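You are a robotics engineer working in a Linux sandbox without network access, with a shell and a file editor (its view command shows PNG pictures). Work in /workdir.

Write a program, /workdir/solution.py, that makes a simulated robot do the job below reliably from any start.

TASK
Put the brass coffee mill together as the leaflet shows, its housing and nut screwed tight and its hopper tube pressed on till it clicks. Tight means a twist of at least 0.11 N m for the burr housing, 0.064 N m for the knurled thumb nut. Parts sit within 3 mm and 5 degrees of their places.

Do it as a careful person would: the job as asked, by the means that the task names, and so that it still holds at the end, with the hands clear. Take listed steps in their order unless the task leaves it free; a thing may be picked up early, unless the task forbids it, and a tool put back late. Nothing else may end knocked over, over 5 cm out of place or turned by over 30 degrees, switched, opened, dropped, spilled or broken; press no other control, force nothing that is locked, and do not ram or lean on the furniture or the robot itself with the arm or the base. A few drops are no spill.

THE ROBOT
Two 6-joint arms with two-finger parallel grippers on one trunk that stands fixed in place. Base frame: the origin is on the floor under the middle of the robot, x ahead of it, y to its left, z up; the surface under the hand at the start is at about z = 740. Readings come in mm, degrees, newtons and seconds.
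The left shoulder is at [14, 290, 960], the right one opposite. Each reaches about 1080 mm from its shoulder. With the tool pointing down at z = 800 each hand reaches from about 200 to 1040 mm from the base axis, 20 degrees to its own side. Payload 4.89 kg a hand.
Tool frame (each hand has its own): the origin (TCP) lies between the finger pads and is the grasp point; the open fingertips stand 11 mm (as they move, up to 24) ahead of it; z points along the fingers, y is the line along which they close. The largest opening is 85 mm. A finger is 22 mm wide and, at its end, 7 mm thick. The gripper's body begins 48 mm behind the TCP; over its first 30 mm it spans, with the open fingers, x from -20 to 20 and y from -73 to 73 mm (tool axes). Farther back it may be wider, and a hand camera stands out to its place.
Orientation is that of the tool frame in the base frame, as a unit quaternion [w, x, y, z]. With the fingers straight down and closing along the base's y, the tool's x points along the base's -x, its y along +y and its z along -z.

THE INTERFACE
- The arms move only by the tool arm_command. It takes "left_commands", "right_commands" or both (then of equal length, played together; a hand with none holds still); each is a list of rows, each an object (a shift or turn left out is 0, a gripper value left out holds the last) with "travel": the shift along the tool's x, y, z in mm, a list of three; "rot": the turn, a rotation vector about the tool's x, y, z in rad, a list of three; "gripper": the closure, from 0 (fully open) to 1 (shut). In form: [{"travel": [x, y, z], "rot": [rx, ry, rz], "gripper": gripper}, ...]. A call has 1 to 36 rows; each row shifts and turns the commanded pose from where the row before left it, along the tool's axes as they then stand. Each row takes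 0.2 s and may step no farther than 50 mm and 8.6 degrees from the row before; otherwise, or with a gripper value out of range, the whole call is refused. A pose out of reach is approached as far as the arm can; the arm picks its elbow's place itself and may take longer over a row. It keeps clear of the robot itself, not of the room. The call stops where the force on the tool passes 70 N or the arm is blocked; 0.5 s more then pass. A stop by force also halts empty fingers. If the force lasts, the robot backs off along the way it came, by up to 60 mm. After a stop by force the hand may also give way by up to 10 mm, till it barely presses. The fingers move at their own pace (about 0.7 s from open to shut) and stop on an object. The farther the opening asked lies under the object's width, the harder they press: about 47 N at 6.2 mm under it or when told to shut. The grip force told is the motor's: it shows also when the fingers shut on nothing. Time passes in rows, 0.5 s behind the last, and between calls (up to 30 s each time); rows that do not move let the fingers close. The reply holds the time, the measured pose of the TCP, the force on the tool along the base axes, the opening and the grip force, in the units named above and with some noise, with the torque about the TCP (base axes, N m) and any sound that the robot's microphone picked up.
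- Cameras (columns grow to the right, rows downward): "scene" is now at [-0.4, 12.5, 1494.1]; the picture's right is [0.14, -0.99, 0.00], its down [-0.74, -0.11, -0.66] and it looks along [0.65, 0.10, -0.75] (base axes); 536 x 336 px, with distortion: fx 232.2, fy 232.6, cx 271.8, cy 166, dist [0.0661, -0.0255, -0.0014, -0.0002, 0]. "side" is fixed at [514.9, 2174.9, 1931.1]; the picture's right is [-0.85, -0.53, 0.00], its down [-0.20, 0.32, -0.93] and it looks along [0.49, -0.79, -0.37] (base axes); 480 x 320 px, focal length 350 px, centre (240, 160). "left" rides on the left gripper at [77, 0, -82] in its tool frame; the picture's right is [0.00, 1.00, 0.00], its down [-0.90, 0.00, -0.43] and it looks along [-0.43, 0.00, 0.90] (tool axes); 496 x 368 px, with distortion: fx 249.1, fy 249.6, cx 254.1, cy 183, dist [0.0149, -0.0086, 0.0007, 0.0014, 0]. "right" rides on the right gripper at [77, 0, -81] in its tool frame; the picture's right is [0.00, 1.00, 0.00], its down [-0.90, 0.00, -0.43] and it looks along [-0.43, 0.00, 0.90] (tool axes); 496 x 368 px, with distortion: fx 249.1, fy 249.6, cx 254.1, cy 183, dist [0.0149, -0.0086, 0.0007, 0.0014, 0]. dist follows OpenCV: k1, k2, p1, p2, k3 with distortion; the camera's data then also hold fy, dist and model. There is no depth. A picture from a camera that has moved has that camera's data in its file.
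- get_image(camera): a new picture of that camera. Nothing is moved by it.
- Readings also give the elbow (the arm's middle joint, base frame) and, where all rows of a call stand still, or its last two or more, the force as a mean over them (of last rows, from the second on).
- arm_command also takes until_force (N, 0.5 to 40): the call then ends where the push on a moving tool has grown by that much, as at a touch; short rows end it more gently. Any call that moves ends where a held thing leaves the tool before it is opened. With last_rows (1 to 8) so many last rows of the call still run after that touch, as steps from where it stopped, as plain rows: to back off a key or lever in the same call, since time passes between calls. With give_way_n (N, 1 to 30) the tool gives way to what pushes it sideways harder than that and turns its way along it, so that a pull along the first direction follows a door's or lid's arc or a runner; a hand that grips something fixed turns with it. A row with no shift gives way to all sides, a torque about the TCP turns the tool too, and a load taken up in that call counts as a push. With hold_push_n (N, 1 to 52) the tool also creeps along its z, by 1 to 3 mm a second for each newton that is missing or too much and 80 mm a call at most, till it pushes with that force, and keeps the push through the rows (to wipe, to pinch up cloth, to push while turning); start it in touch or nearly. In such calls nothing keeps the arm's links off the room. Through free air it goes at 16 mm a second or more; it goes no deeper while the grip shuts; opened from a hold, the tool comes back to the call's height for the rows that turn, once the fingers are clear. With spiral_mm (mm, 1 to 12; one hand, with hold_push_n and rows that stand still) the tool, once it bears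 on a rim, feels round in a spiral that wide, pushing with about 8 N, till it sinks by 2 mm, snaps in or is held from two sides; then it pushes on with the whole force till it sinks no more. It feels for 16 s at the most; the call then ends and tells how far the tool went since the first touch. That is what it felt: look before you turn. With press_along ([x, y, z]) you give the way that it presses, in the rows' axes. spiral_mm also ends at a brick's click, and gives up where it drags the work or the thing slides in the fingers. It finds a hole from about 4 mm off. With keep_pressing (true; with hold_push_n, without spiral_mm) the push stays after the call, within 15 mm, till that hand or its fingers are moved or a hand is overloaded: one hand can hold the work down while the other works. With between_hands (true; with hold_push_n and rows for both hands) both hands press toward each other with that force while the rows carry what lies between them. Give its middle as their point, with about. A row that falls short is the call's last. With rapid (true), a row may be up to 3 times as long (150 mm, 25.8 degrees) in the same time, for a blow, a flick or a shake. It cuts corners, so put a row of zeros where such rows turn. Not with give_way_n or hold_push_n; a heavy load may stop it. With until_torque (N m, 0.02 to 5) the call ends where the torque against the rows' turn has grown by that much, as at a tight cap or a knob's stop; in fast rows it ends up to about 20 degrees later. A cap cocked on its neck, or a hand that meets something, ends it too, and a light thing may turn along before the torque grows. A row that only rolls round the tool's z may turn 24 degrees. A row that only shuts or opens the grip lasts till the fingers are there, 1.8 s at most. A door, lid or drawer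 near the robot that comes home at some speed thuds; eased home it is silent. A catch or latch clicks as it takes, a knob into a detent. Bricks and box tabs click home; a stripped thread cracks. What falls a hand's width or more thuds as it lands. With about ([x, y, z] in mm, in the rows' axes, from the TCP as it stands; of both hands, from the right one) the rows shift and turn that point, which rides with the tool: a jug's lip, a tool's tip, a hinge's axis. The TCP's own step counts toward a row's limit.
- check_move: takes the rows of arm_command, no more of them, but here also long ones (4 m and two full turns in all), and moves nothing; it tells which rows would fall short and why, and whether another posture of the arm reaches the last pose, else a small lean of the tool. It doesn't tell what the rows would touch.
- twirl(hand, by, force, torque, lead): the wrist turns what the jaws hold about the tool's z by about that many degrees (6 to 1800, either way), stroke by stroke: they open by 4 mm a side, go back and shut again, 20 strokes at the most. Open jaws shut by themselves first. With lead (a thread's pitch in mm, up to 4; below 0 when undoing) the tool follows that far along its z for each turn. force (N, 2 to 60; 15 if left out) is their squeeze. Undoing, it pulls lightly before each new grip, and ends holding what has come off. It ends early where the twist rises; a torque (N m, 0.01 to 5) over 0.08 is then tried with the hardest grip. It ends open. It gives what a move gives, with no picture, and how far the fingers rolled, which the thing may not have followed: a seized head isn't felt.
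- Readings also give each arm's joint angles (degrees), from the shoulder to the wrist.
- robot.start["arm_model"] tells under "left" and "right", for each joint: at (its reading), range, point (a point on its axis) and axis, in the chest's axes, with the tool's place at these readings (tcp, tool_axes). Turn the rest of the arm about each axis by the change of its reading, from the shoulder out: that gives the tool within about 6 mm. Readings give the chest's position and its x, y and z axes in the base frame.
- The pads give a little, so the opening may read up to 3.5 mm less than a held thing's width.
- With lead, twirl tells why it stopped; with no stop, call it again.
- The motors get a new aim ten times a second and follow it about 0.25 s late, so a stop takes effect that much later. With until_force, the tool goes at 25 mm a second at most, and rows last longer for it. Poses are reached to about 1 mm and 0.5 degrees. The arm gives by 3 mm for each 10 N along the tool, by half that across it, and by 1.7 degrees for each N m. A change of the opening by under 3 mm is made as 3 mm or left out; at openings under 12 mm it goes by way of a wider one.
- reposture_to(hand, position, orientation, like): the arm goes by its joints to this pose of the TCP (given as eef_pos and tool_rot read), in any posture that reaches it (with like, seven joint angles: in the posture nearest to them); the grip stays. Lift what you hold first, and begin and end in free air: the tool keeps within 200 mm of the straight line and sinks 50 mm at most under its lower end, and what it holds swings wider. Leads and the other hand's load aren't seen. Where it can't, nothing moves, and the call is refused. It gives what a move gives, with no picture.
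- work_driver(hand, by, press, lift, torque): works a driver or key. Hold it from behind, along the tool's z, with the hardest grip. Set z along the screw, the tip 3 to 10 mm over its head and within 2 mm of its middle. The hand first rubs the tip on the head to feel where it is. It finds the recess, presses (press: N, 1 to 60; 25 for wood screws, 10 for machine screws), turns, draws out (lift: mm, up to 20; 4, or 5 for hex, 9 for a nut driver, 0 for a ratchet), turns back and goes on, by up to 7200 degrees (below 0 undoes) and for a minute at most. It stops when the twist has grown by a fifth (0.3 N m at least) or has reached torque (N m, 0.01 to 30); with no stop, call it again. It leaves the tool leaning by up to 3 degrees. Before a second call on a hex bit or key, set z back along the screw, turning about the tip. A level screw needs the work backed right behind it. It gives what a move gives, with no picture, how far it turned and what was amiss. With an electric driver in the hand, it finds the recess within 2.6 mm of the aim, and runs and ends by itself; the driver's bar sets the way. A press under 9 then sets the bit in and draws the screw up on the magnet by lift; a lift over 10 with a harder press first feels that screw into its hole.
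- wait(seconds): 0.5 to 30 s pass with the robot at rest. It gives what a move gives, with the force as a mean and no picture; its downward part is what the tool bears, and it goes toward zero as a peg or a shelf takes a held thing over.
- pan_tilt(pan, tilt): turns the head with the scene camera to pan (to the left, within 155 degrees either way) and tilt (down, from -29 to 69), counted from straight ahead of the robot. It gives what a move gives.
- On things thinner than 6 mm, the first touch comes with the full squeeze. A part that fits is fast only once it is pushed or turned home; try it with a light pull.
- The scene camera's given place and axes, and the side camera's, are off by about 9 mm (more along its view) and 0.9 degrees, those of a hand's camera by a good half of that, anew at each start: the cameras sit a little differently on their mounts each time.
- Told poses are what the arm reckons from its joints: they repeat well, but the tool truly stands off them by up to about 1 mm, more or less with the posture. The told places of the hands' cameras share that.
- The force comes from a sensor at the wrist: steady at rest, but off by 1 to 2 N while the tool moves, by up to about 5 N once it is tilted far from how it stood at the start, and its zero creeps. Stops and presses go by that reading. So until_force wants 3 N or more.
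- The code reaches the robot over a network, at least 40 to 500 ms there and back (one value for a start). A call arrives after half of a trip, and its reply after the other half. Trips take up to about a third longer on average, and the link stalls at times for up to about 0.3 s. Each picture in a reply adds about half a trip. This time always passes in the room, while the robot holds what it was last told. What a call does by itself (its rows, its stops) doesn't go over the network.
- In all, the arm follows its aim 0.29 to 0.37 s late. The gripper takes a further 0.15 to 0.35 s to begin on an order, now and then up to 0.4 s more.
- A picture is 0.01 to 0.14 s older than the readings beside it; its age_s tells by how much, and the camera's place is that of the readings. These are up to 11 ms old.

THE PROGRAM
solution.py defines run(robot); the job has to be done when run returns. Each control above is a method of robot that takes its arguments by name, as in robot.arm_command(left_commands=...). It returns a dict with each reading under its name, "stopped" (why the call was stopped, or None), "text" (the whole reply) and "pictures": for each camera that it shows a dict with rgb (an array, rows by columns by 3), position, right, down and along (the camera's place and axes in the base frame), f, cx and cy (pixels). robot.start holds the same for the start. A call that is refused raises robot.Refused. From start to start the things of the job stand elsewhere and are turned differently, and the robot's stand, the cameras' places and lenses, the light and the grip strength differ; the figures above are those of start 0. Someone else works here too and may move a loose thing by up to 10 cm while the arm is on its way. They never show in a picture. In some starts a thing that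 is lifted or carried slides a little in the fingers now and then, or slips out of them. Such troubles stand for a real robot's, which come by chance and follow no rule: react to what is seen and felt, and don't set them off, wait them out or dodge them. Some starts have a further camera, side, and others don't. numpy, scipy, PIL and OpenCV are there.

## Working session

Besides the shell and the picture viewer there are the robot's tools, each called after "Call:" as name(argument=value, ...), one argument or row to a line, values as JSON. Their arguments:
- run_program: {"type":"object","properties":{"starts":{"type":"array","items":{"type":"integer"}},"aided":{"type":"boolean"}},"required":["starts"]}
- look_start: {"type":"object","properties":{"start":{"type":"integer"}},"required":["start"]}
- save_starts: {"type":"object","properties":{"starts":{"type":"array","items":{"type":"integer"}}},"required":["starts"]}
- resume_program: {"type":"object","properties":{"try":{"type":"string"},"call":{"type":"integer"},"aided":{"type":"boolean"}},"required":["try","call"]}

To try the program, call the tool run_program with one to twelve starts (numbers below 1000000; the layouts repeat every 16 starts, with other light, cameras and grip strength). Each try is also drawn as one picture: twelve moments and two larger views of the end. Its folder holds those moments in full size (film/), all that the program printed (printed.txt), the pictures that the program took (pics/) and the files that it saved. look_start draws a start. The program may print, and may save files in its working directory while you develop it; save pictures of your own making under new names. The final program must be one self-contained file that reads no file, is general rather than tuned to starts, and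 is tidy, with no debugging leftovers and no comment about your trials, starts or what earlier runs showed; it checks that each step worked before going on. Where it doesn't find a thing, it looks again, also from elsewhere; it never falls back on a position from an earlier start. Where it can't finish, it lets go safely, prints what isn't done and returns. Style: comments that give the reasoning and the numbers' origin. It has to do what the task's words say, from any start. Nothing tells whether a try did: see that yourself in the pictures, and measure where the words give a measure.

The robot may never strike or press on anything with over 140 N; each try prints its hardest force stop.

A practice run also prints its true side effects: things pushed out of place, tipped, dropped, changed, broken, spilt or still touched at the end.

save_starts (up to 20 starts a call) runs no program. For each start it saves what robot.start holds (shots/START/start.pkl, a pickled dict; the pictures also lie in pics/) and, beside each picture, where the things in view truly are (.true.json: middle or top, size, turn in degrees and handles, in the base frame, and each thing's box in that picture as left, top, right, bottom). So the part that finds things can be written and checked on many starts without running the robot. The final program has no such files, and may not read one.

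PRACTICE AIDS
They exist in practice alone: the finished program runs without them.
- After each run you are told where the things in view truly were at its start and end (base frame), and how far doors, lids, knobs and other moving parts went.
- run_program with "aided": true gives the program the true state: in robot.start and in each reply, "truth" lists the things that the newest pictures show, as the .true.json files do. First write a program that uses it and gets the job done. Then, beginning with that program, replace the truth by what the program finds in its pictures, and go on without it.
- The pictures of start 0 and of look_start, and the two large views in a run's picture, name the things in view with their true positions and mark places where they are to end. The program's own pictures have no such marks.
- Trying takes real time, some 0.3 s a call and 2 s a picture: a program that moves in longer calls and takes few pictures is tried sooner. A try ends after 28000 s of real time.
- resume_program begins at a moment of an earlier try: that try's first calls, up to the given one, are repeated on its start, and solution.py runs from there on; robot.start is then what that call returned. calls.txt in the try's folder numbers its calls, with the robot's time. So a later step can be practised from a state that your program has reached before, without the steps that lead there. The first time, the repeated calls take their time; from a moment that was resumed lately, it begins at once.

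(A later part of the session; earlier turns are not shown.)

```bash
cd /workdir && cat src/p5*.py
```

```text
# ---------------------------------------------------------------------- handling loose parts

PLUMB = -40.0    # at this pitch the camera is straight over the pads' lowest corners
YAWS = range(-180, 180, 15)
# The width between the pads, and the height on the part down to which they reach: as low as the
# table and the mill allow, so that a part may slide a little and still be held.
GRIPS = {"cup": (51, 14), "housing": (51, 8), "spindle": (8.8, 72), "ring": (40, 6.5),
         "tube": (51, 42), "lid": (51, 3.5), "crank": (16, 2.5), "nut": (19.5, 2.5)}
# From these places (x, y, yaw of the left hand, mirrored for the right) the cameras cover all
# of the table that the arms reach.
SURVEY = np.array([(600, 430, 0), (800, 430, -80), (780, 100, 0), (600, 60, 0)])
SURVEY_OFFSETS = [(0, 0, 0), (-50, -70, -20), (-90, 60, 20)]
SURVEY_HEIGHT = TABLE + 300
BOWS = (0, 35, -35, 70, -70, 110, -110, 150, -150)    # detours round what is in a load's way
HANDY = np.array([640, 0, TABLE])    # here both arms work at about three quarters of their reach


def grasp(point, yaw, pitch, width):
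    """The tool pose that has the lowest parts of the pads on either side of a point."""
    rotation = attitude(yaw, pitch)
    return pose(point - rotation @ [11 * np.sign(pitch), 0, fingertip(width)], rotation)


def holds(name, frame, pitches, by_knob=False):
    """Tool poses that grip a part as it lies, each with the load that it gives."""
    width, low = (19, 12) if by_knob else GRIPS[name]
    axis = by_knob * KNOB_REACH * X
    yaws = heading(frame[:3, 0]) + np.array([0, 180]) if name == "crank" and not by_knob else YAWS
    point = placed(frame, axis + low * Z)
    if tilt(frame) > 45:
        point = placed(frame, axis + MIDDLE[name][2] * Z) - 14 * Z    # its axis crosses the whole pad
        point[2] = max(point[2], bottom(name, frame) + 3)
        yaws = heading(frame[:3, 2]) + np.array([0, 180]) if lies(frame) else YAWS
    tools = [grasp(point, yaw, pitch, width) for yaw in yaws for pitch in pitches]
    return [(tool, Load(name, inv(tool) @ frame, width)) for tool in tools]


def end_holds(name, frame, pitches):
    """Holds on the two ends of a lying part, for when it has rolled up against something."""
    width = 14 if name == "crank" else HEIGHT[name]
    point = placed(frame, width / 2 * Z)
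    point[2] = bottom(name, frame) + max(GRIPS[name][0] - 18, 3)
    tools = [grasp(point, heading(frame[:3, 2]) + yaw, pitch, width) for yaw in (-90, 90) for pitch in pitches]
    return [(tool, Load(name, inv(tool) @ frame, width)) for tool in tools if lies(frame) and width < 80]


def righted(frame, load):
    """How a part is turned once the hand that holds it slantwise has swung down and on, by 90 degrees.
    A lid on its dome is turned further, as it would topple back from its narrow rim."""
    angle = 110 if load.name == "lid" and tilt(frame) > 135 else 90
    return turn(angle * unit(np.cross((frame @ inv(load.frame))[:3, 2], -Z))) @ frame[:3, :3]


def useful_holds(name, frame):
    """For an upright part the holds with the camera straight over it, else those that right it."""
    if tilt(frame) < 45:
        return holds(name, frame, [PLUMB])
    return [(tool, load) for tool, load in holds(name, frame, (-45, 35, 45), by_knob=name == "crank")
            if tilt(righted(frame, load)) < tilt(frame) - 45]


def gap(balls, points):
    """The least gap between balls and things that count as solid from their points down."""
    apart = np.hypot(cdist(balls[:, :2], points[:, :2]), np.maximum(balls[:, 2:3] - points[:, 2], 0))
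    return (apart - balls[:, 3:]).min(initial=np.inf)


def sweep(start, goal, stride, winding=0, bow=0):
    """Poses one row apart from start to goal, with extra whole turns about the vertical (winding)
    and bowed out to the left."""
    swing = wrapped(yaw_of(goal) - yaw_of(start)) + winding
    unturned = turned(goal, -swing * Z, goal[:3, 3])
    angle, way = np.hypot(swing, norm(turn_of(inv(start) @ unturned))), goal[:3, 3] - start[:3, 3]
    shares = np.linspace(0, 1, int(max(np.hypot(norm(way), np.pi * bow) / stride, angle / 7.8)) + 2)
    poses = [shifted(between(start, unturned, share), bow * np.sin(np.pi * share) * unit(np.cross(Z, way)))
             for share in shares]
    return [turned(frame, share * swing * Z, frame[:3, 3]) for frame, share in zip(poses, shares)]


class Parts(dict):
    """The poses of the things that are in no hand, by name."""

    def __missing__(self, name):
        raise Missing(name, "has not been found yet")


class Bench:
    """Knows where things lie on the table, and moves hands and parts about among them."""

    def __init__(self, robot):
        readings = dict(robot.start)
        self.arms = [Arm(robot, readings, name) for name in ("left", "right")]
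        self.parts = Parts()
        self.walls = np.zeros((0, 3))    # tops of what may stand behind the free table
        self.spots = np.zeros((0, 3))    # places well inside the free table
        self.dazzled = set()             # arms whose pictures are washed out
        self.doubtful = {"tube"}         # parts that may turn out to stand on their heads
        self.offsets = {arm: cycle(SURVEY_OFFSETS) for arm in self.arms}

    @property
    def riders(self):
        """The parts on the mill that are still kept track of by themselves."""
        return [name for name, frame in self.parts.items() if bottom(name, frame) > TABLE + 25]

    def other(self, arm):
        return self.arms[arm is self.arms[0]]

    # Planning

    def room(self, arm, tool, opening, load=None, touching=()):
        """The least gap round an arm and its load; fingers and load may touch the named things."""
        balls = arm.balls(tool, opening)
        if balls is None:
            return -np.inf
        bulk = balls[balls[:, 3] > 20]
        if load:
            balls = np.vstack([balls, np.insert(placed(tool @ load.frame, CLOUD[load.name]), 3, 5.0, axis=1)])
        over_table = balls if load else balls[balls[:, 3] > 15]    # empty fingers may go right down
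        gaps = [gap(balls, self.walls), (over_table[:, 2] - over_table[:, 3]).min() - TABLE]
        waiting = self.other(arm).balls(self.other(arm).station, self.other(arm).opening)
        if waiting is not None:
            gaps.append((cdist(balls[:, :3], waiting[:, :3]) - balls[:, 3:] - waiting[:, 3]).min())
        for name, frame in self.parts.items():
            gaps.append(gap(bulk if name in touching else balls, placed(frame, CLOUD[name])))
        return min(gaps)

    def merit(self, arm, tools, opening, load=None, touching=()):
        """How well some poses suit an arm, by the room round it and in its joints; 0 if they don't."""
        room, ease = 15, 40
        for tool in tools:
            room = min(room, self.room(arm, tool, opening, load, touching))
            if room < 4:
                return 0
            joints = arm.posture(tool)[0]
            ease = min(ease, *(joints - JOINT_LOW), *(JOINT_HIGH - joints))
        way = abs(-arm.side * joints[5] - arm.roll) / 100 + norm(tools[0][:3, 3] - arm.aim[:3, 3]) / 200
        return (10 + room + ease / 3 - way) * (0.1 if arm in self.dazzled else 1)

    def ways(self, arm, goal, stride):
        """The ways across to a goal, the best first. So that a load would not fall far or on
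        something, it goes round things rather than over them, and is raised as late as can be."""
        low, high = sorted((arm.aim[2, 3], goal[2, 3]))
        under, over = np.arange(low, high, 30), np.arange(high, max(high, 1100) + 1, 30)
        heights, bows = (np.r_[under, over], BOWS) if arm.load else (np.r_[over, under], [0])
        for nearer, height in product((0, 0.1, 0.25), heights):
            inner = ends = [at_height(end, height) if arm.posture(at_height(end, height)) else end
                            for end in (arm.aim, goal)]
            if nearer:    # if the hand cannot turn on the direct way, it turns pointing down, nearer to the shoulder
                inner = [pose(end[:3, 3] + nearer * (arm.shoulder - end[:3, 3]) * [1, 1, 0], attitude(yaw_of(end), 0))
                         for end in ends]
            if all(self.room(arm, tool, arm.opening, arm.load) > 2 for tool in ends + inner):
                ways = [sweep(ends[0], inner[0], stride) + sweep(*inner, stride, winding, bow)
                        + sweep(inner[1], ends[1], stride) for bow, winding in product(bows, (0, 360, -360))]
                yield from sorted(ways, key=lambda way: self.hazard(way @ arm.load.frame)) if arm.load else ways

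    def hazard(self, frames):
        """The length of a load's way in rows, and more where it comes within 30 mm of being over a thing."""
        gaps = [cdist(frames[:, :2, 3], placed(frame, CLOUD[name])[:, :2]).min(1) for name, frame in self.parts.items()]
        return len(frames) + sum(np.maximum(min(30, each[0], each[-1]) - each, 0).sum() for each in gaps) / 2

    def stray(self, frames):
        """How far each pose is outside the safe middle of the table."""
        return cdist(np.array(frames)[:, :2, 3], self.spots[:, :2]).min(1)

    def passable(self, arm, way, opening, overhang):
        """Whether there is room on a way, and a load strays no further than the overhang."""
        if not all(map(arm.posture, way)):
            return False
        if arm.load:
            stray = self.stray(way @ arm.load.frame)
            if stray.max() > max(overhang, stray[0], stray[-1]):
                return False
        # Start and goal may be tight places; away from them the margin grows to 15 mm.
        places = np.array(way)[:, :3, 3]
        margins = np.minimum(2 + cdist(places, places[[0, -1]]).min(1) / 4, 15)
        return all(self.room(arm, tool, opening, arm.load) > margin for tool, margin in zip(way, margins))

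    def travel(self, arm, goal, opening=None):
        """Goes up, across and down to the goal, once the other arm is out of the way."""
        other = self.other(arm)
        if norm(other.aim[:3, 3] - other.station[:3, 3]) > 30:
            self.travel(other, other.station)
        speed = 130 if arm.load else 220
        for overhang in (20, np.inf) if arm.load else (np.inf,):
            for way in self.ways(arm, goal, speed * ROW_TIME):
                if self.passable(arm, way, max(arm.opening, opening or 0), overhang):
                    arm.move(*way, goal, speed=speed, opening=opening, rest=1)
                    if arm.stopped or norm(arm.pose[:3, 3] - goal[:3, 3]) > 20:
                        arm.aim = arm.pose
                        raise Trouble(f"the {arm.name} arm was stopped on its way")
                    return arm.trim()
        raise Trouble(f"there is no free way for the {arm.name} arm")

    def park(self):
        """Takes both arms home, first the one that is at work while the other waits."""
        waiting, working = sorted(self.arms, key=lambda arm: norm(arm.aim[:3, 3] - arm.station[:3, 3]))
        waiting.station = waiting.aim
        for arm in working, waiting:
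            self.travel(arm, arm.home)
            arm.station = arm.home

    # Looking

    def overview(self, arm, places):
        views = []
        for x, y, yaw in places:
            tool = pose([x, y, SURVEY_HEIGHT], attitude(yaw, 0))
            if self.room(arm, tool, FULL_OPENING) > 14:
                self.travel(arm, tool, None if arm.load else FULL_OPENING)
                views.append(arm.look())
        return views

    def survey(self, arm):
        """Pictures of the arm's half of the table, taken from other places each time."""
        return self.overview(arm, (SURVEY + next(self.offsets[arm])) * [1, arm.side, arm.side])

    def side_views(self, point, count, distances=(210,)):
        """Up to so many pictures of a point from the side, from headings that lie well apart."""
        tools = [pose(point, attitude(yaw, 40)) @ pose(-CAMERA - distance * SIGHT)
                 for distance in distances for yaw in YAWS]
        rated = [(self.merit(arm, [tool], FULL_OPENING), arm, tool) for arm in self.arms if not arm.load for tool in tools]
        views = []
        for merit, arm, tool in sorted(rated, key=first, reverse=True):
            if merit and len(views) < count and all(abs(tool[:3, 1] @ view.tool[:3, 1]) < 0.75 for view in views):
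                with suppress(Trouble):
                    self.travel(arm, tool, FULL_OPENING)
                    views.append(arm.look())
        if not views:
            raise Trouble("no hand can get a look from the side")
        return views

    def explore(self):
        """Looks over the whole table: finds the parts, corrects the cameras and maps the free space."""
        self.park()
        views = {arm: self.survey(arm) for arm in self.arms}
        glare = {arm: np.mean([view.rgb.min(2) > 250 for view in views[arm]]) for arm in self.arms}
        self.dazzled = {arm for arm in self.arms if glare[arm] > max(0.04, glare[self.other(arm)])}
        for arm in self.arms:
            calibrate_roughly(views[arm])
        clear = [view for arm in self.arms if arm not in self.dazzled for view in views[arm]]
        self.parts = Parts(detect(clear, [*SEAT, "block"], {}))
        for arm in self.arms:
            calibrate(views[arm], self.parts)
        self.walls, self.spots = map_table(clear, self.parts)
        for name in SEAT:
            if name not in self.parts:
                self.find(name, HANDY)

    def find(self, name, near):
        """Looks for a thing round a place, then all over the table."""
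        names = [name, "block"] if name == "spindle" else [name]
        known = {other: frame for other, frame in self.parts.items() if other not in names}
        arms = sorted(self.arms, key=lambda arm: (arm in self.dazzled, bool(arm.load), norm(arm.pose[:3, 3] - near)))
        # The clear part of the picture is centred some 30 mm beyond the hand; 790 is its reach up there.
        shoulder = arms[0].shoulder
        way = (near - 30 * X - shoulder) * [1, 1, 0]
        x, y, _ = shoulder + way * min(1, 790 / norm(way))
        views = self.overview(arms[0], [(x, y - 40, 0), (x - 40, y + 40, 0)])
        for arm in [None] + arms:
            views += self.survey(arm) if arm else []
            found = detect(views, names, known, fallen=True)
            if name in found:    # whether that is it, and how it lies, is only sure from nearby
                peak = np.append(placed(found[name], MIDDLE[name])[:2], top(name, found[name]))
                found = detect(views + self.side_views(peak, 2), names, known, fallen=True, near=peak)
            self.parts.update(found)
            if name in found:
                return self.doubtful.add(name)
        found = detect(views, [name], known, fallen=True, least=0.15)
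        if name not in found or not self.leans(name, found[name]):
            raise Trouble(f"the {name} is nowhere to be seen")
        self.dislodge(name, found[name])

    def leans(self, name, frame):
        """Whether a loose part is so near to another thing that it may rest against it."""
        if name not in GRIPS or name in self.riders or (name == "spindle" and not lies(frame)):
            return False
        return any(cdist(placed(frame, CLOUD[name]), placed(where, CLOUD[other])).min() < 10
                   for other, where in self.parts.items() if other != name)

    def hiding(self, name):
        """The things that may hide some of the named one."""
        return [(SHAPES[other], frame) for other, frame in self.parts.items() if other != name] + [
            (SHAPES[arm.load.name], arm.held) for arm in self.arms if arm.load and arm.load.name != name]

    def spot(self, view, name, reach):
        """Measures a thing where it is expected."""
        frame = self.parts[name]
        guesses, least = [frame], SEEN
        if lies(frame):
            guesses, least = [turned(frame, yaw * Z, placed(frame, MIDDLE[name])) for yaw in range(-6, 7, 3)], FAINT
        elif name == "spindle":    # standing on its pin, it may lean by 3 degrees
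            guesses, least = [turned(frame, lean, frame[:3, 3]) for lean in grid(X, Y, 3, 1.5)], FAINT
        frame, support = locate(view, SHAPES[name], guesses, reach, ON_TABLE, self.hiding(name))
        if support < least:
            raise Missing(name, "is not where it was")
        self.parts[name] = frame

    def check_upright(self, views, name):
        """Which way up a round part stands is only sure from close above."""
        frame = self.parts[name]
        sides = frame, turned(frame, 180 * X, placed(frame, MIDDLE[name]))
        upright, inverted = (sum(fit(view, SHAPES[name], side, 3, ON_TABLE, self.hiding(name))[1].closeness()
                                 for view in views) for side in sides)
        if inverted > upright:
            self.parts[name] = sides[1]
            raise Trouble(f"the {name} stands on its head")

    # Taking and putting down

    def hover(self, tool, load):
        """The pose over a hold from which the fingertips (up to 27 mm below the TCP) clear the part."""
        return at_height(tool, top(load.name, tool @ load.frame) + 47)

    def ranked(self, choices, touching=()):
        """The possible ones among some holds, the best first, as (arm, load)."""
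        if any(bottom(load.name, tool @ load.frame) > TABLE + 15 for tool, load in choices):
            touching = [*touching, "block"]    # it may lie on that
        rated = [(self.merit(arm, [tool, self.hover(tool, load)], load.width + 28, None, touching), arm, load)
                 for arm in self.arms for tool, load in choices]
        return [(arm, load) for merit, arm, load in sorted(rated, key=first, reverse=True) if merit]

    def reach_for(self, arm, load):
        """Brings the open fingers round a part. It is measured from above, and once more between
        the fingers, since it may be moved up to the last moment."""
        def tool():
            return self.parts[load.name] @ inv(load.frame)

        self.travel(arm, self.hover(tool(), load), load.width + 28)
        above = arm.look()
        self.spot(above, load.name, 12)
        arm.move(self.hover(tool(), load))
        free = arm.move(tool(), speed=25, until_force=6)
        close = arm.look()
        self.spot(close, load.name, 4)
        plumb = tilt(self.parts[load.name]) < 45 and close.tool[2, 0] > 0.5
        if plumb and load.name in self.doubtful.intersection(REVERSIBLE):
            self.check_upright([above, close], load.name)
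        if not free:
            raise Missing(load.name, "does not come between the fingers")
        if norm(tool()[:3, 3] - arm.pose[:3, 3]) > 1:
            arm.move(tool())

    def take(self, arm, load):
        self.reach_for(arm, load)
        arm.jaws(0)
        frame = inv(arm.pose) @ self.parts.pop(load.name)
        frame[1, 3] = load.frame[1, 3]    # the jaws centre what they close on
        arm.load = load._replace(frame=frame)
        arm.check_load()
        arm.rise(25, speed=60)

    def free_spots(self, name):
        """Places with room for a hand all round."""
        spots = self.spots
        for other, frame in self.parts.items():
            if other != name:    # what stands tall has to clear the hand's camera as well
                margin = 115 if top(other, frame) > TABLE + 100 else 62
                spots = spots[cdist(spots[:, :2], placed(frame, CLOUD[other])[:, :2]).min(1) > margin]
        return spots

    def resting_tool(self, arm, load, rotation, near):
        """A tool pose that sets the load down on a free spot near a place, turned like that but at
        a heading that lets the work go on."""
        rotation = levelled(rotation) if tilt(rotation) < 45 else rotation
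        spots = sorted(self.free_spots(load.name), key=lambda spot: norm(spot - near))
        for spot in spots[:300:15] + spots[300:1500:80]:
            frames = [resting(load.name, turn(yaw * Z) @ rotation, spot) for yaw in YAWS]
            rated = [(self.merit(arm, [tool, self.hover(tool, load)], load.width + 16, None, [load.name]), tool)
                     for tool in frames @ inv(load.frame)]
            for merit, tool in sorted(rated, key=first, reverse=True):
                if merit and self.ranked(useful_holds(load.name, tool @ load.frame), [load.name]):
                    return tool
        return None

    def put_down(self, arm, tool):
        name = arm.load.name
        self.travel(arm, shifted(tool, 40 * Z))    # it may have slid that far down in the fingers
        if arm.move(at_height(tool, TABLE + 15), speed=15, until_force=4):    # the fingertips touch before that
            self.spots = self.spots[norm(self.spots - arm.held[:3, 3], axis=1) > 60]
            raise Trouble(f"there is no table under the {name}")
        self.parts[name] = resting(name, (tool @ arm.load.frame)[:3, :3], placed(arm.held, MIDDLE[name]))
        arm.release(arm.load.width)
        self.spot(arm.look(), name, 8)

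    def unload(self, arm):
        """Puts down what a hand holds: upright, but the spindle on its side."""
        name, rotations = arm.load.name, [np.eye(3), arm.held[:3, :3]]
        if name == "spindle":
            rotations = [attitude(0, pitch) @ arm.load.frame[:3, :3] for pitch in (-45, 0, 20, 45)]
            rotations.sort(key=lambda rotation: abs(tilt(rotation) - 90))
        for rotation in rotations:
            tool = self.resting_tool(arm, arm.load, rotation, arm.held[:3, 3])
            if tool is not None:
                return self.put_down(arm, tool)
        raise Trouble(f"there is no room to put the {name} down")

    def leave(self):
        """Empties the hands and takes them clear of the work."""
        for arm in self.arms:
            with suppress(Trouble):
                if arm.load:
                    self.unload(arm)
        try:
            self.park()
        except Trouble:
            for arm in self.arms:
                arm.rise(80, speed=25, until_force=10)

    def dislodge(self, name, frame):
        """A part that fits no resting pose leans on something. It is taken by feel and laid on free table."""
        self.parts.pop(name, None)
        self.doubtful.add(name)
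        choices = holds(name, frame, (0, 20)) + holds(name, frame, (0, 20), by_knob=True) * (name == "crank")
        if name == "spindle":    # its shaft can be taken anywhere
            choices = [(shifted(tool, along * frame[:3, 2]), load) for tool, load in choices for along in (-20, 0, 35)]
        rated = [(self.room(arm, tool, load.width + 34), arm, tool, load) for arm in self.arms for tool, load in choices
                 if not arm.load and self.merit(arm, [shifted(tool, 70 * Z), shifted(tool, 30 * Z)], load.width + 34)]
        if not rated:
            raise Trouble(f"no hand can take the {name} where it lies")
        _, arm, tool, load = max(rated, key=first)
        self.travel(arm, shifted(tool, 70 * Z), load.width + 34)
        if not arm.move(tool, speed=20, until_force=5):
            arm.rise(fingertip(load.width) - fingertip(arm.opening) + 1)
        arm.jaws(0)
        if arm.opening < 2:
            raise Missing(name, "is not in the fingers")
        arm.load = Load(name, inv(arm.pose) @ frame, arm.opening)
        arm.rise(45, speed=40)
        self.unload(arm)

    def shift(self, name):
        """Moves a part to a handy spot. One that is not upright gets a quarter turn towards that,
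        if a hand can come at it from the right side where it lies."""
        frame, pitches = self.parts[name], (-40, -20, 0, 20, 40)
        plans = [(arm, load, righted(frame, load)) for arm, load in self.ranked(useful_holds(name, frame), [name])
                 if tilt(frame) > 45]
        for choices in holds(name, frame, pitches, by_knob=name == "crank"), end_holds(name, frame, pitches):
            plans += [(arm, load, frame[:3, :3]) for arm, load in self.ranked(choices)]
        # A lying part is taken only a short way, as it would roll off if it fell while on the move.
        middle = placed(frame, MIDDLE[name])
        near = middle + 50 * unit(HANDY - middle) if lies(frame) else HANDY
        for arm, load, rotation in plans:
            tool = self.resting_tool(arm, load, rotation, near)
            if tool is not None:
                self.take(arm, load)
                self.put_down(arm, tool)
                return
        self.dislodge(name, frame)
```

```bash
cd /workdir && cat src/p6*.py
```

```text
# ------------------------------------------------------------------------------ the assembly

# Till they are fastened, housing and nut rest on their threads, and the tube on its catch.
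REST = {**SEAT, "housing": 40.5, "tube": 62.5, "nut": 171.5}
# The narrow places that each part passes on its way down: what it has to be centred on, the
# height on the part of the opening that meets it, and the heights of the part's underside where
# they meet and where it is through. Ring and lid slide the last bit by themselves.
# A push of 4 N does not tip a part in the fingers; the spindle needs more, so that the funnel of
# its bush can shift the mill under it.
Passage = namedtuple("Passage", "guide level edge past push", defaults=[4])
PASSAGES = {
    "housing": [Passage("body", 0, 45, 40.5)],
    "spindle": [Passage("body", 0, 52, 39, 10)],
    "ring": [Passage("tip", 0, 175, 150), Passage("body", 0, 69, 65)],
    "tube": [Passage("tip", 60, 116, 85), Passage("body", 0, 69, 62.5)],
    "lid": [Passage("tip", 15, 160, 141), Passage("body", 0, 136, 133)],
    "crank": [Passage("tip", 0, 175, 169), Passage("square", 0, 162, 151)],
    "nut": [Passage("tip", 0, 175, 171.5)],
}
# Where to try next when a part lands on an edge: places (most of them across the closing line,
# as that is how a part slides), or turns for the crank's square.
SIDESTEPS = np.vstack([np.zeros(3), circle(0.8, 0, 6), circle(1.7, 0, 2), circle(2.6, 0, 2)])
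SQUARE_TURNS = [0] + [sign * angle for angle in range(5, 46, 5) for sign in (1, -1)]
# How far a part in the fingers is searched for: slid down (mm) and tipped (degrees). Seen along its
# axis, only a wide part shows its height, and only a long one its tilt.
SLIPS = {"housing": (21, 0), "spindle": (56, 24), "ring": (14, 0), "tube": (28, 9), "lid": (14, 0),
         "crank": (0, 0), "nut": (0, 0)}
# For the look from the side: how far a seated part may lean (degrees) and seem too high (mm), and
# a support halfway between those that it gets when it sits and when it is absent or cocked.
SEATING = {"housing": (0, 2.5, 0.38), "spindle": (4, 15, 0.3), "ring": (0, 2.5, 0.46), "tube": (0, 2.5, 0.48),
           "lid": (0, 2.5, 0.36), "crank": (6, 4, 0.31), "nut": (0, 2.5, 0.36)}
KNOB_ANGLE = 16    # between the crank and the middle of two shut fingers that touch its knob
STROKE = 320.0     # of the wrist's 350 degrees
TIGHT = {"housing": 0.11, "nut": 0.064}    # as the task asks
TORQUE_MARGIN = 0.06    # 0.03 for a thread's running friction, and as much for the sensor's error
ATTEMPTS = 14    # for one step; getting a fallen part back may take four or five


class Assembly(Bench):
    def __init__(self, robot):
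        super().__init__(robot)
        self.mill = "cup"    # the name of the shape that the mill's body has so far
        self.square = 0j     # the votes on how the spindle's square is turned, as four times the angle
        self.remedies = cycle([self.straighten, self.bring])    # for a part that sits askew

    @property
    def on_mill(self):
        return [self.mill] + self.riders

    @property
    def axis(self):
        """The foot of the mill's axis."""
        return np.append(self.parts[self.mill][:2, 3], TABLE)

    @property
    def summit(self):
        return max(top(name, self.parts[name]) for name in self.on_mill)

    # Recovering

    def persist(self, step, *arguments):
        """Runs a step, and after a trouble runs it again from how things then are."""
        troubles = []
        while len(troubles) < ATTEMPTS:
            try:
                if troubles:
                    print(f"Trying again: {troubles[-1]}.")
                    self.recover(troubles[-1], list(map(str, troubles)).count(str(troubles[-1])) > 1)
                return step(*arguments)
            except Trouble as trouble:
                troubles.append(trouble)
        raise troubles[-1]

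    def recover(self, trouble, recurring):
        near = max(self.arms, key=lambda arm: norm(arm.aim[:3, 3] - arm.home[:3, 3])).pose[:3, 3]
        for arm in self.arms:
            if not arm.load:
                arm.release(arm.opening)
        if any(arm.station is not arm.home for arm in self.arms):
            self.park()
        if not isinstance(trouble, Missing):
            for arm in self.arms:    # a fresh grip; that is a last resort for the spindle, which cannot stand
                if arm.load and (recurring or arm.load.name != "spindle"):
                    self.unload(arm)
        elif trouble.name in self.riders:
            with suppress(Trouble):    # if it is not on the table, set_on looks for it on the mill
                self.find(trouble.name, near)
        else:
            self.find(trouble.name, near)
            self.centre_riders()
            if recurring and trouble.name != self.mill and self.leans(trouble.name, self.parts[trouble.name]):
                self.dislodge(trouble.name, self.parts[trouble.name])

    def centre_riders(self):
        for name in self.riders:
            self.parts[name] = shifted(self.parts[name], (self.axis - self.parts[name][:3, 3]) * [1, 1, 0])

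    # Measuring

    def spot_mill(self, view):
        self.parts[self.mill] = pose(self.axis)
        self.spot(view, self.mill, 10)
        self.centre_riders()
        return self.axis

    def spot_spindle(self, view):
        """Measures how the spindle leans in its bush, till the tube's hub steadies it, and how its
        square is turned. That is faint in one picture, but stays the same, so all close ones vote."""
        if "spindle" not in self.riders:
            return
        foot, others = self.axis + SEAT["spindle"] * Z, self.hiding("spindle")
        reach = 3 if "tube" in self.riders or HEIGHT[self.mill] > SEAT["lid"] else 11
        end, support = locate(view, SHAPES["spindle"][2:], [pose(foot)], reach, (3, 3, 0, 0, 0, 0), others)
        if support < SEEN:
            return
        tip = placed(end, HEIGHT["spindle"] * Z)
        if norm(view.pose[:3, 3] - tip) < 150:
            self.square *= 0.8
            for yaw in np.arange(0, 90, 7.5):
                frame = pose(foot, leaning(tip - foot) @ turn(yaw * Z))
                flats = Contour(view, SHAPES["spindle"][1:2], frame, others + [(SHAPES["spindle"], frame)])
                self.square += flats.support()[0] * np.exp(4j * np.radians(yaw))
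        self.parts["spindle"] = pose(foot, leaning(tip - foot) @ turn(np.angle(self.square, deg=True) / 4 * Z))

    def spot_load(self, arm, views):
        """Measures the part in the fingers, where it can slide, and tip about the closing line."""
        name, across = arm.load.name, arm.pose[:3, 1]
        slide, tip = SLIPS[name]
        ahead, up = np.cross(across, Z), bool(slide) * Z
        play = np.block([[np.array([2 * ahead, 0.5 * across, up]), np.zeros((3, 3))], [np.zeros(3), across]])
        fingers = [(finger_shape(arm.opening), arm.pose)]
        guesses = [turned(shifted(arm.held, -drop * Z), angle * across, arm.pose[:3, 3])
                   for drop in range(0, slide + 1, 7) for angle in np.unique(np.linspace(-tip, tip, 13))]
        frame, support = locate(views[0], SHAPES[name], guesses, 5, play, fingers, axes=(ahead, up))
        sunk = arm.held[2, 3] - frame[2, 3]
        if support < SEEN or (sunk > 8 and name != "spindle"):
            raise Trouble(f"the {name} has moved in the fingers")
        if len(views) > 1:
            frame = refine([Contour(view, SHAPES[name], frame, fingers) for view in views], frame, (2, 2, 1, 1, 1, 0))
        elif sunk < 1.5:    # that is within the error of a single picture
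            frame = shifted(frame, sunk * Z)
        arm.load = arm.load._replace(frame=inv(arm.pose) @ frame)

    def views_of_load(self, arm):
        """Pictures that show the part in the fingers beside the mill. The spindle's top hides its
        pin from the hand that holds it, so the other hand looks; its best view of a tilt comes first."""
        if arm.load.name != "spindle":
            return [arm.look()]
        arm.station = arm.aim
        views = self.side_views((self.axis + placed(arm.held, HEIGHT["spindle"] * Z)) / 2, 3, (250, 300))
        self.travel(self.other(arm), self.other(arm).home)
        arm.station = arm.home
        arm.check_load()
        return sorted(views, key=lambda view: abs(view.tool[:3, 1] @ arm.aim[:3, 1])) + [arm.look()]

    def sits(self, name, height):
        """Whether a look from the side shows a part on the mill to be down at that height."""
        view, = self.side_views(self.axis + (height + HEIGHT[name] / 2 - 10) * Z, 1)
        self.spot_mill(view)
        frame = pose(self.axis + height * Z, levelled(self.parts[name]))
        lifts = np.arange(SEAT[name] - height - 3, 15, 0.5)
        lean, slack, least = SEATING[name]
        # The first two solids leave out the crank's knob, which tells nothing about its hub.
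        support = np.max([Contour(view, SHAPES[name][:2], turned(frame, angle, frame[:3, 3]), self.hiding(name))
                          .support(np.outer(lifts, Z)) for angle in grid(X, Y, lean, 1)], axis=0)
        lift = lifts[support.argmax()] if support.max() > least else np.nan
        self.parts[name] = at_height(self.parts[name], TABLE + height + (lift if abs(lift) > slack else 0))
        return lift <= slack

    # Setting a part on the mill

    def approach(self, arm, load):
        """The best tool pose beside the mill, from which the camera sees it past the load; None
        if the arm cannot set the load on from any side."""
        crank, height = load.name == "crank", max(SEAT[load.name], 80)
        best = 0, None
        for yaw in heading(self.parts["spindle"][:3, 0]) + np.arange(0, 360, 90) if crank else YAWS:
            seated = pose(self.axis, turn(yaw * Z)) @ inv(load.frame)
            way = [shifted(seated, level * Z) for level in (SEAT[load.name], self.summit - TABLE + 40)]
            way += [turned(way[0], angle * Z, self.axis) for angle in (-15, 15) if crank]
            # The crank's own arm would hide a mill that is straight behind it.
            aside = shifted(seated, 75 * direction(yaw_of(seated) + 35 * crank) + height * Z)
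            merit = min(self.merit(arm, way, load.width + 16, None, self.on_mill + [load.name]),
                        self.merit(arm, [aside, shifted(aside, 80 * Z)], load.width + 16, load, [load.name]))
            if merit and arm.load:    # it is best to come there straight and low, and keep off the table's border
                merit *= 1 + self.passable(arm, sweep(arm.aim, at_height(aside, arm.aim[2, 3]), 30), load.width, 20)
                merit /= 1 + self.stray([aside @ load.frame])[0] / 60
            if load.name == "spindle":    # the hand had best lean to its own side, away from the one that looks
                merit *= 2 + arm.side * direction(yaw_of(seated))[1]
            best = max(best, (merit, aside), key=first)
        return best[1]

    def fetch(self, name):
        """Takes a part with the camera straight over it, if need be after moving or righting it.
        The spindle cannot be stood on the table, so it is righted in the hand."""
        for _ in range(4):
            frame = self.parts[name]
            if tilt(frame) < 45 or name == "spindle":
                for arm, load in self.ranked(useful_holds(name, frame), self.on_mill if name in self.riders else ()):
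                    if self.approach(arm, load) is not None:
                        self.take(arm, load)
                        return arm
            self.shift(name)
        raise Trouble(f"the {name} cannot be brought upright into a hand")

    def guide(self, passage):
        """The point that a passage is centred on."""
        return self.axis if passage.guide == "body" else placed(self.parts["spindle"], HEIGHT["spindle"] * Z)

    def feed(self, arm, passage, rotation):
        """Lowers the held part through a passage. Where it lands on an edge, it is lifted and its
        lower end swung a little aside; its upper end, which the camera saw, stays."""
        lever = max(HEIGHT[arm.load.name] - passage.level, 25)
        before = passage.edge + 5
        through = min(passage.past + 5, passage.edge - 1.5)    # allows for an unseen slide in the fingers
        trials = product(SIDESTEPS[:1], SQUARE_TURNS) if passage.guide == "square" else product(SIDESTEPS, [0])
        for step, angle in trials:
            step = turn(yaw_of(arm.aim) * Z) @ step
            place = self.guide(passage) + step
            swing = turn(np.degrees(np.cross(step, Z)) / lever + angle * Z)
            start = pose([*place[:2], TABLE + before], swing @ rotation) @ inv(arm.load.frame)
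            if arm.posture(start):
                if arm.move(at_height(start, arm.aim[2, 3]), start, speed=25, until_force=6):
                    arm.centre(placed(arm.load.frame, passage.level * Z), place)
                    arm.rise(passage.past - before - 2.5, speed=10, until_force=passage.push)
                height = arm.held[2, 3] - TABLE
                if height < through:
                    return
                before = max(before, height + 3)
                arm.rise(before - height, speed=40)
        raise Trouble(f"the {arm.load.name} does not go in")

    def bring(self, name):
        """Brings a part to the mill, lowers it into place and lets go."""
        arm = next((arm for arm in self.arms if arm.load), None) or self.fetch(name)
        aside = self.approach(arm, arm.load)
        if aside is None:
            raise Trouble(f"the {arm.name} arm cannot bring the {name} to the mill")
        self.travel(arm, aside)
        # Part and mill are measured in the same pictures, so what is left of the camera's error drops out.
        views = self.views_of_load(arm)
        for view, axis in [(view, self.spot_mill(view)) for view in views]:
            view.told = shifted(view.told, self.axis - axis)
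        self.spot_load(arm, views)
        if name not in ("ring", "nut"):    # there the camera is too low for the tip, or sees it against steel
            self.spot_spindle(views[0])
        rotation = levelled(arm.held)
        if name == "crank":
            rotation = turn(wrapped(heading(self.parts["spindle"][:3, 0]) - heading(rotation[:, 0]), 90) * Z) @ rotation
        above = pose([*self.guide(PASSAGES[name][0])[:2], self.summit + 10], rotation) @ inv(arm.load.frame)
        if name == "nut":    # its bore is too narrow to look through, so the camera looks past it
            above = shifted(above, 20 * direction(yaw_of(above)))
        try:
            self.travel(arm, above)
            if "spindle" in self.riders:
                view = arm.look()
                self.spot_load(arm, [view])
                if name != "tube":    # its hub would be taken for the tip
                    self.spot_spindle(view)
            for passage in PASSAGES[name]:
                self.feed(arm, passage, rotation)
        except Missing:    # from here it may well have fallen into its place
            self.parts[name] = pose(self.axis + REST[name] * Z, rotation)
            raise
        self.let_go(arm, name, levelled(arm.held))

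    def let_go(self, arm, name, rotation):
        arm.release(GRIPS[name][0])
        self.parts[name] = pose(self.axis + REST[name] * Z, rotation)
        view = arm.look()
        self.spot(view, name, 8)
        self.spot_spindle(view)

    def straighten(self, name):
        """Pinches a cocked part from two sides in turn. That levels and centres it, so that it drops."""
        frame = pose(self.axis + PASSAGES[name][-1].past * Z, levelled(self.parts[name]))
        closing = np.zeros(3)
        for arm, load in self.ranked(holds(name, frame, [PLUMB]), self.on_mill):
            tool = frame @ inv(load.frame)
            if abs(tool[:3, 1] @ closing) < 0.3:
                self.travel(arm, shifted(tool, 45 * Z), load.width + 28)
                if arm.move(tool, speed=25, until_force=6):
                    arm.jaws(load.width - 3)
                self.let_go(arm, name, frame[:3, :3])
                if closing.any():
                    return
                closing = tool[:3, 1]

    def set_on(self, name):
        """Sees to it that a part rests on the mill as it should."""
        if name not in self.riders:
            self.bring(name)
        if not self.sits(name, REST[name]):
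            with suppress(Trouble):
                self.find(name, self.axis)    # it may have fallen off
            if name in self.riders:
                next(self.remedies)(name)
            raise Trouble(f"the {name} did not sit right")

    def join(self, name):
        """From now on a seated part counts as one with the mill's body."""
        del self.parts[name]
        self.parts["mill up to the " + name] = self.parts.pop(self.mill)
        self.mill = "mill up to the " + name

    def fit_loosely(self, name):
        self.set_on(name)
        self.join(name)

    # Fastening

    def overhead(self, name, width, low):
        """The arm that best reaches a part on the mill from straight above, and its hold there."""
        self.parts[name] = frame = pose(self.parts[name][:3, 3])
        tools = [grasp(placed(frame, low * Z), yaw, 0, width) for yaw in YAWS]
        ranked = self.ranked([(tool, Load(name, inv(tool) @ frame, width)) for tool in tools], self.on_mill)
        if not ranked:
            raise Trouble(f"no hand reaches the {name} from above")
        return ranked[0]

    def screw(self, arm, load, lead, squeeze, pushes):
        """Turns a part clockwise, one stroke for each push, till it resists. As the sensor is only
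        steady at rest, the last bit is turned step by step, with the hardest grip."""
        torque = TIGHT[load.name] + TORQUE_MARGIN
        lowest, height = TABLE + SEAT[load.name] + inv(load.frame)[2, 3], arm.aim[2, 3]
        for push in pushes:
            # The hand follows the part down, but must not grip what is underneath.
            height = max(lowest, min(height, arm.aim[2, 3]) if push else 0)
            arm.move(at_height(arm.aim, height))
            arm.spin(-STROKE / 2 - arm.roll, rest=2)
            arm.trim()
            zero, idle = arm.force, arm.torque
            arm.jaws(load.width - squeeze)
            arm.bear(push, zero)
            tight = not arm.spin(STROKE - 40, lead, until_torque=0.85 * torque)
            if tight:
                arm.jaws(0)
                arm.bear(push, zero)
                tight = arm.wind(idle + torque)
            arm.release(load.width)
            if tight:
                return
        raise Trouble(f"the {load.name} does not come tight")

    def check_home(self, name):
        if not self.sits(name, SEAT[name]):
            raise Trouble(f"the {name} is not down on its seat")

    def fit_housing(self):
        """The fingertips grip the spigot and bear on the shoulder under it. The push holds the cup
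        still by its friction on the table, some 0.011 N m per N."""
        self.set_on("housing")
        arm, load = self.overhead("housing", 45, 26.5)
        self.reach_for(arm, load)
        self.screw(arm, load, 2.0, 8, (12, 22, 22, 28, 34, 40))
        self.check_home("housing")
        self.join("housing")

    def fit_tube(self):
        """Presses on the rim with both fingertips, harder and harder, till the catch clicks."""
        self.set_on("tube")
        arm, load = self.overhead("tube", 42, HEIGHT["tube"] + 3)
        self.travel(arm, shifted(self.parts["tube"] @ inv(load.frame), 20 * Z), load.width)
        self.spot(arm.look(), "tube", 6)
        arm.move(self.parts["tube"] @ inv(load.frame), rest=2)
        zero = arm.force
        for push in range(12, 61, 8):
            arm.bear(push, zero)
            clicked = any("snap" in each.heard for each in self.arms)
            if clicked:
                break
        arm.ease()
        arm.rise(15)
        if not clicked:
            raise Trouble("the tube does not click")
        self.check_home("tube")
        self.join("tube")

    def crank_stop(self, helper):
        """A pose for the helper's shut fingers just ahead of the knob, so that the spindle cannot
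        turn along with the nut."""
        best = 0, None
        for ahead, pitch in product(range(25, 330, 10), (70, 60)):
            bearing = heading(self.parts["crank"][:3, 0]) - ahead
            tool = grasp(self.axis + (KNOB_REACH - 8) * direction(bearing) + (SEAT["crank"] + 4) * Z, bearing + 180, pitch, 0)
            merit = self.merit(helper, [tool, shifted(tool, 60 * Z)], 0, None, ["crank"])
            best = max(best, (merit * (1 - ahead / 1000), tool), key=first)
        if best[1] is None:
            raise Trouble("the second hand cannot get at the crank")
        return best[1]

    def centre_crank(self, arm, load, helper):
        """Tightening leaves the crank 5 degrees askew, at the end of its play on the square. While
        one hand holds the nut, the other closes round the knob where that belongs."""
        fork = turned(helper.aim, (KNOB_ANGLE - 5) * Z, self.axis)
        if self.merit(helper, [fork, shifted(fork, 45 * Z)], 45, None, ["crank"]):
            arm.jaws(load.width - 2.5)
            helper.rise(45)
            helper.move(shifted(fork, 45 * Z), opening=45)
            if helper.move(fork, speed=25, until_force=5):
                helper.jaws(20)    # the knob is 19 thick
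                helper.jaws(45)
            arm.release(load.width)

    def fit_nut(self):
        self.set_on("nut")
        arm, load = self.overhead("nut", 19, 4)
        helper = self.other(arm)
        arm.station = self.parts["nut"] @ inv(load.frame)
        post = self.crank_stop(helper)
        arm.station = arm.home
        self.travel(helper, shifted(post, 45 * Z), 0)
        if not helper.move(post, speed=25, until_force=5):
            raise Trouble("the fingers met something on their way to the crank")
        helper.station = post
        self.reach_for(arm, load)
        # The crank will come round till its knob meets the fingers.
        self.parts["crank"] = pose(self.parts["crank"][:3, 3], turn((yaw_of(post) + 180 + KNOB_ANGLE) * Z))
        # Once the thread has taken, it draws the nut down by itself.
        self.screw(arm, load, 1.0, 2.5, [5, 5] + [0] * 12)
        self.centre_crank(arm, load, helper)
        self.park()
        self.check_home("nut")

    def site_cup(self):
        """The mill is built where both hands reach it and have room."""
        while tilt(self.parts["cup"]) > 45:
            self.shift("cup")
        if stretch(self.axis) > 830 or cdist([self.axis], self.free_spots("cup")).min() > 8:
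            self.shift("cup")

    def steps(self):
        return [("find the parts", self.explore),
                ("stand the cup within reach", self.site_cup),
                ("screw the burr housing into the cup", self.fit_housing),
                ("put the spindle in", self.set_on, "spindle"),
                ("put the ring burr in", self.fit_loosely, "ring"),
                ("press the hopper tube on", self.fit_tube),
                ("put the lid on", self.fit_loosely, "lid"),
                ("put the crank on", self.set_on, "crank"),
                ("screw the thumb nut on", self.fit_nut)]


def run(robot):
    assembly = Assembly(robot)
    steps = assembly.steps()
    try:
        while steps:
            assembly.persist(*steps[0][1:])
            print("Done:", steps.pop(0)[0])
    except Trouble as trouble:
        print(f"Stopped: {trouble}. Not done: {', '.join(map(first, steps))}.")
    assembly.leave()
```

```bash
cd /workdir && cat dev/mock.py dev/ed.py && cat dev/carry.py | head -60 && diff -r src /tmp/src_042 && echo same
```

```text
# kinematic mock: runs the whole job's planning on true layouts (optionally with parts moved)
exec(open('/workdir/dev/off.py').read())
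import json, time
def layout(s):
    T={}
    for d in glob.glob('/workdir/shots/*'):
        if int(d.split('/')[-1])%16==s:
            for f in glob.glob(d+'/pics/*.true.json'):
                for t in json.load(open(f))['things']: T[t['name']]=t
    return {NAMES[n]:true_pose(t) for n,t in T.items() if n in NAMES}
CLOCK=[0]
def setpose(arm,T,q=None):
    r=arm.readings; x,y,z,w=Rotation.from_matrix(T[:3,:3]).as_quat()
    r[arm.name+'_eef_pos']=T[:3,3].copy(); r[arm.name+'_tool_rot']=[w,x,y,z]
    p=arm.posture(T)
    if p is not None: r[arm.name+'_joint angles']=[0]*6+[p[0][5]]
    else: print('    !! out of range',T[:3,3],yaw_of(T),sys._getframe(3).f_code.co_name)
def call(self,control,**a):
    rows=a[self.name+'_commands']; CLOCK[0]+=len(rows)*.2+.9; setpose(self,self.aim); self.stopped=None
    if 'gripper' in rows[0]: self.readings[self.name+'_grip_width']=85.2*(1-rows[0]['gripper'])
    if 'until_torque' in a: self.stopped='x'
    if sys._getframe(2).f_code.co_name=='put_down' and 'until_force' in a: self.stopped='x'; self.aim=sys._getframe(2).f_locals['tool']; setpose(self,self.aim)
Arm.call=call; Arm.look=lambda s:type('V',(),{'told':np.eye(4),'tool':s.pose}); Arm.bear=lambda s,*a:setattr(s,'heard','snap')
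def cl(s):
    if s.load: s.readings[s.name+'_grip_width']=s.load.width
Arm.check_load=cl
for n in dir(Assembly):
    if n.startswith('spot'): setattr(Assembly,n,lambda s,*a,**k:s.parts.get(s.mill,np.eye(4))[:3,3])
Assembly.check_upright=lambda *a:None
Assembly.sits=lambda s,n,h:s.side_views(s.axis+(h+HEIGHT[n]/2-10)*Z,1)
_v=Assembly.views_of_load
def _w(s,a):
    V=_v(s,a)
    if a.load.name=='spindle': print([int(wrapped(yaw_of(v.tool)-yaw_of(a.aim))) for v in V[:-1]],end=' ')
    return V
Assembly.views_of_load=_w
def trial(s,rng=None):
    class R: start=pickle.load(open(f'/workdir/shots/{s}/start.pkl','rb')); Refused=OSError
    A=Assembly(R); P=layout(s); P['block']=shifted(P['spindle'],-5*Z)
    xy=np.array([placed(T,MIDDLE[n]) for n,T in P.items()]); front,back=xy[:,0].min()-5,xy[:,0].max()+100
    msg=''
    if rng is not None:
        n=rng.choice([k for k in P if k not in('spindle','block')])
        for _ in range(99):
            T=shifted(P[n],rng.uniform(60,100)*direction(rng.uniform(0,360))); c=placed(T,MIDDLE[n])
            if front<c[0]<back-50 and min(cdist(placed(T,CLOUD[n]),placed(F,CLOUD[k])).min() for k,F in P.items() if k!=n)>20: P[n]=T; msg=f'{n}->{c[:2]}'; break
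    def explore():
        A.park(); nv=[len(A.survey(a)) for a in A.arms]; A.parts=Parts(P); assert nv==[4,4],nv
        A.walls=np.array([(back,y,1005) for y in np.arange(-210,211,10.)+xy[:,1].mean()])
        A.spots=np.array([(x,y,740.) for x in np.arange(front,back-60,10) for y in range(-400,500,10)])
    A.explore=explore; CLOCK[0]=0; t=time.time(); sh=[]; o=A.shift; A.shift=lambda n,*a:(sh.append(n),o(n,*a))[1]
    try:
        for st in A.steps(): st[1](*st[2:])
        A.park(); res='ok'
    except Trouble as e: res=f'FAIL {st[0]}: {e}'
    if res!='ok' or rng is None: print(s,msg,res,A.parts.get(A.mill,np.eye(4))[:2,3],sh,f'{CLOCK[0]:.0f}s cpu {time.time()-t:.0f}',flush=True)
    return A
if __name__=='__main__':
    for s in (map(int,sys.argv[2:]) if sys.argv[2:] else range(16)):
        for k in range(max(1,int(sys.argv[1]))): trial(s,np.random.default_rng(s*100+k) if int(sys.argv[1]) else None)
P={k:__import__('glob').glob(f'/workdir/src/p{k}_*')[0] for k in range(1,7)}; P['h']='/workdir/dev/harness.py'; P['m']='/workdir/dev/mock.py'
def sub(f,a,b):
    f=P[f]; s=open(f).read(); assert s.count(a)==1,(f,a,s.count(a)); open(f,'w').write(s.replace(a,b))
def cut(f,a,b,new):
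    f=P[f]; s=open(f).read(); assert s.count(a)==1,(f,a,s.count(a)); i=s.index(a); j=s.index(b,i+1) if b else len(s); open(f,'w').write(s[:i]+new+s[j:])
exec(open('/workdir/dev/mock.py').read().split("if __name__")[0])
Assembly.check_upright=lambda *a:None
o=Bench.passable; H=[]
def w(s,arm,way,op,ov):
    r=o(s,arm,way,op,ov)
    if r and arm.load and sys._getframe(1).f_code.co_name=='travel':
        P=np.array(way)[:,:3,3]; L=norm(np.diff(P,axis=0),axis=1).sum(); h=placed(way[len(way)//2]@arm.load.frame,CORNERS[arm.load.name])[:,2].min()-740
        if norm(P[0]-P[-1])>80 or L>100: H.append(f"{arm.load.name[:2]}{h:.0f}/{L/max(1,norm(P[0]-P[-1])):.1f}{'!'*(ov>99)}")
    return r
Bench.passable=w
for s in range(16): H.clear(); trial(s); print('    ',*H)
same
```

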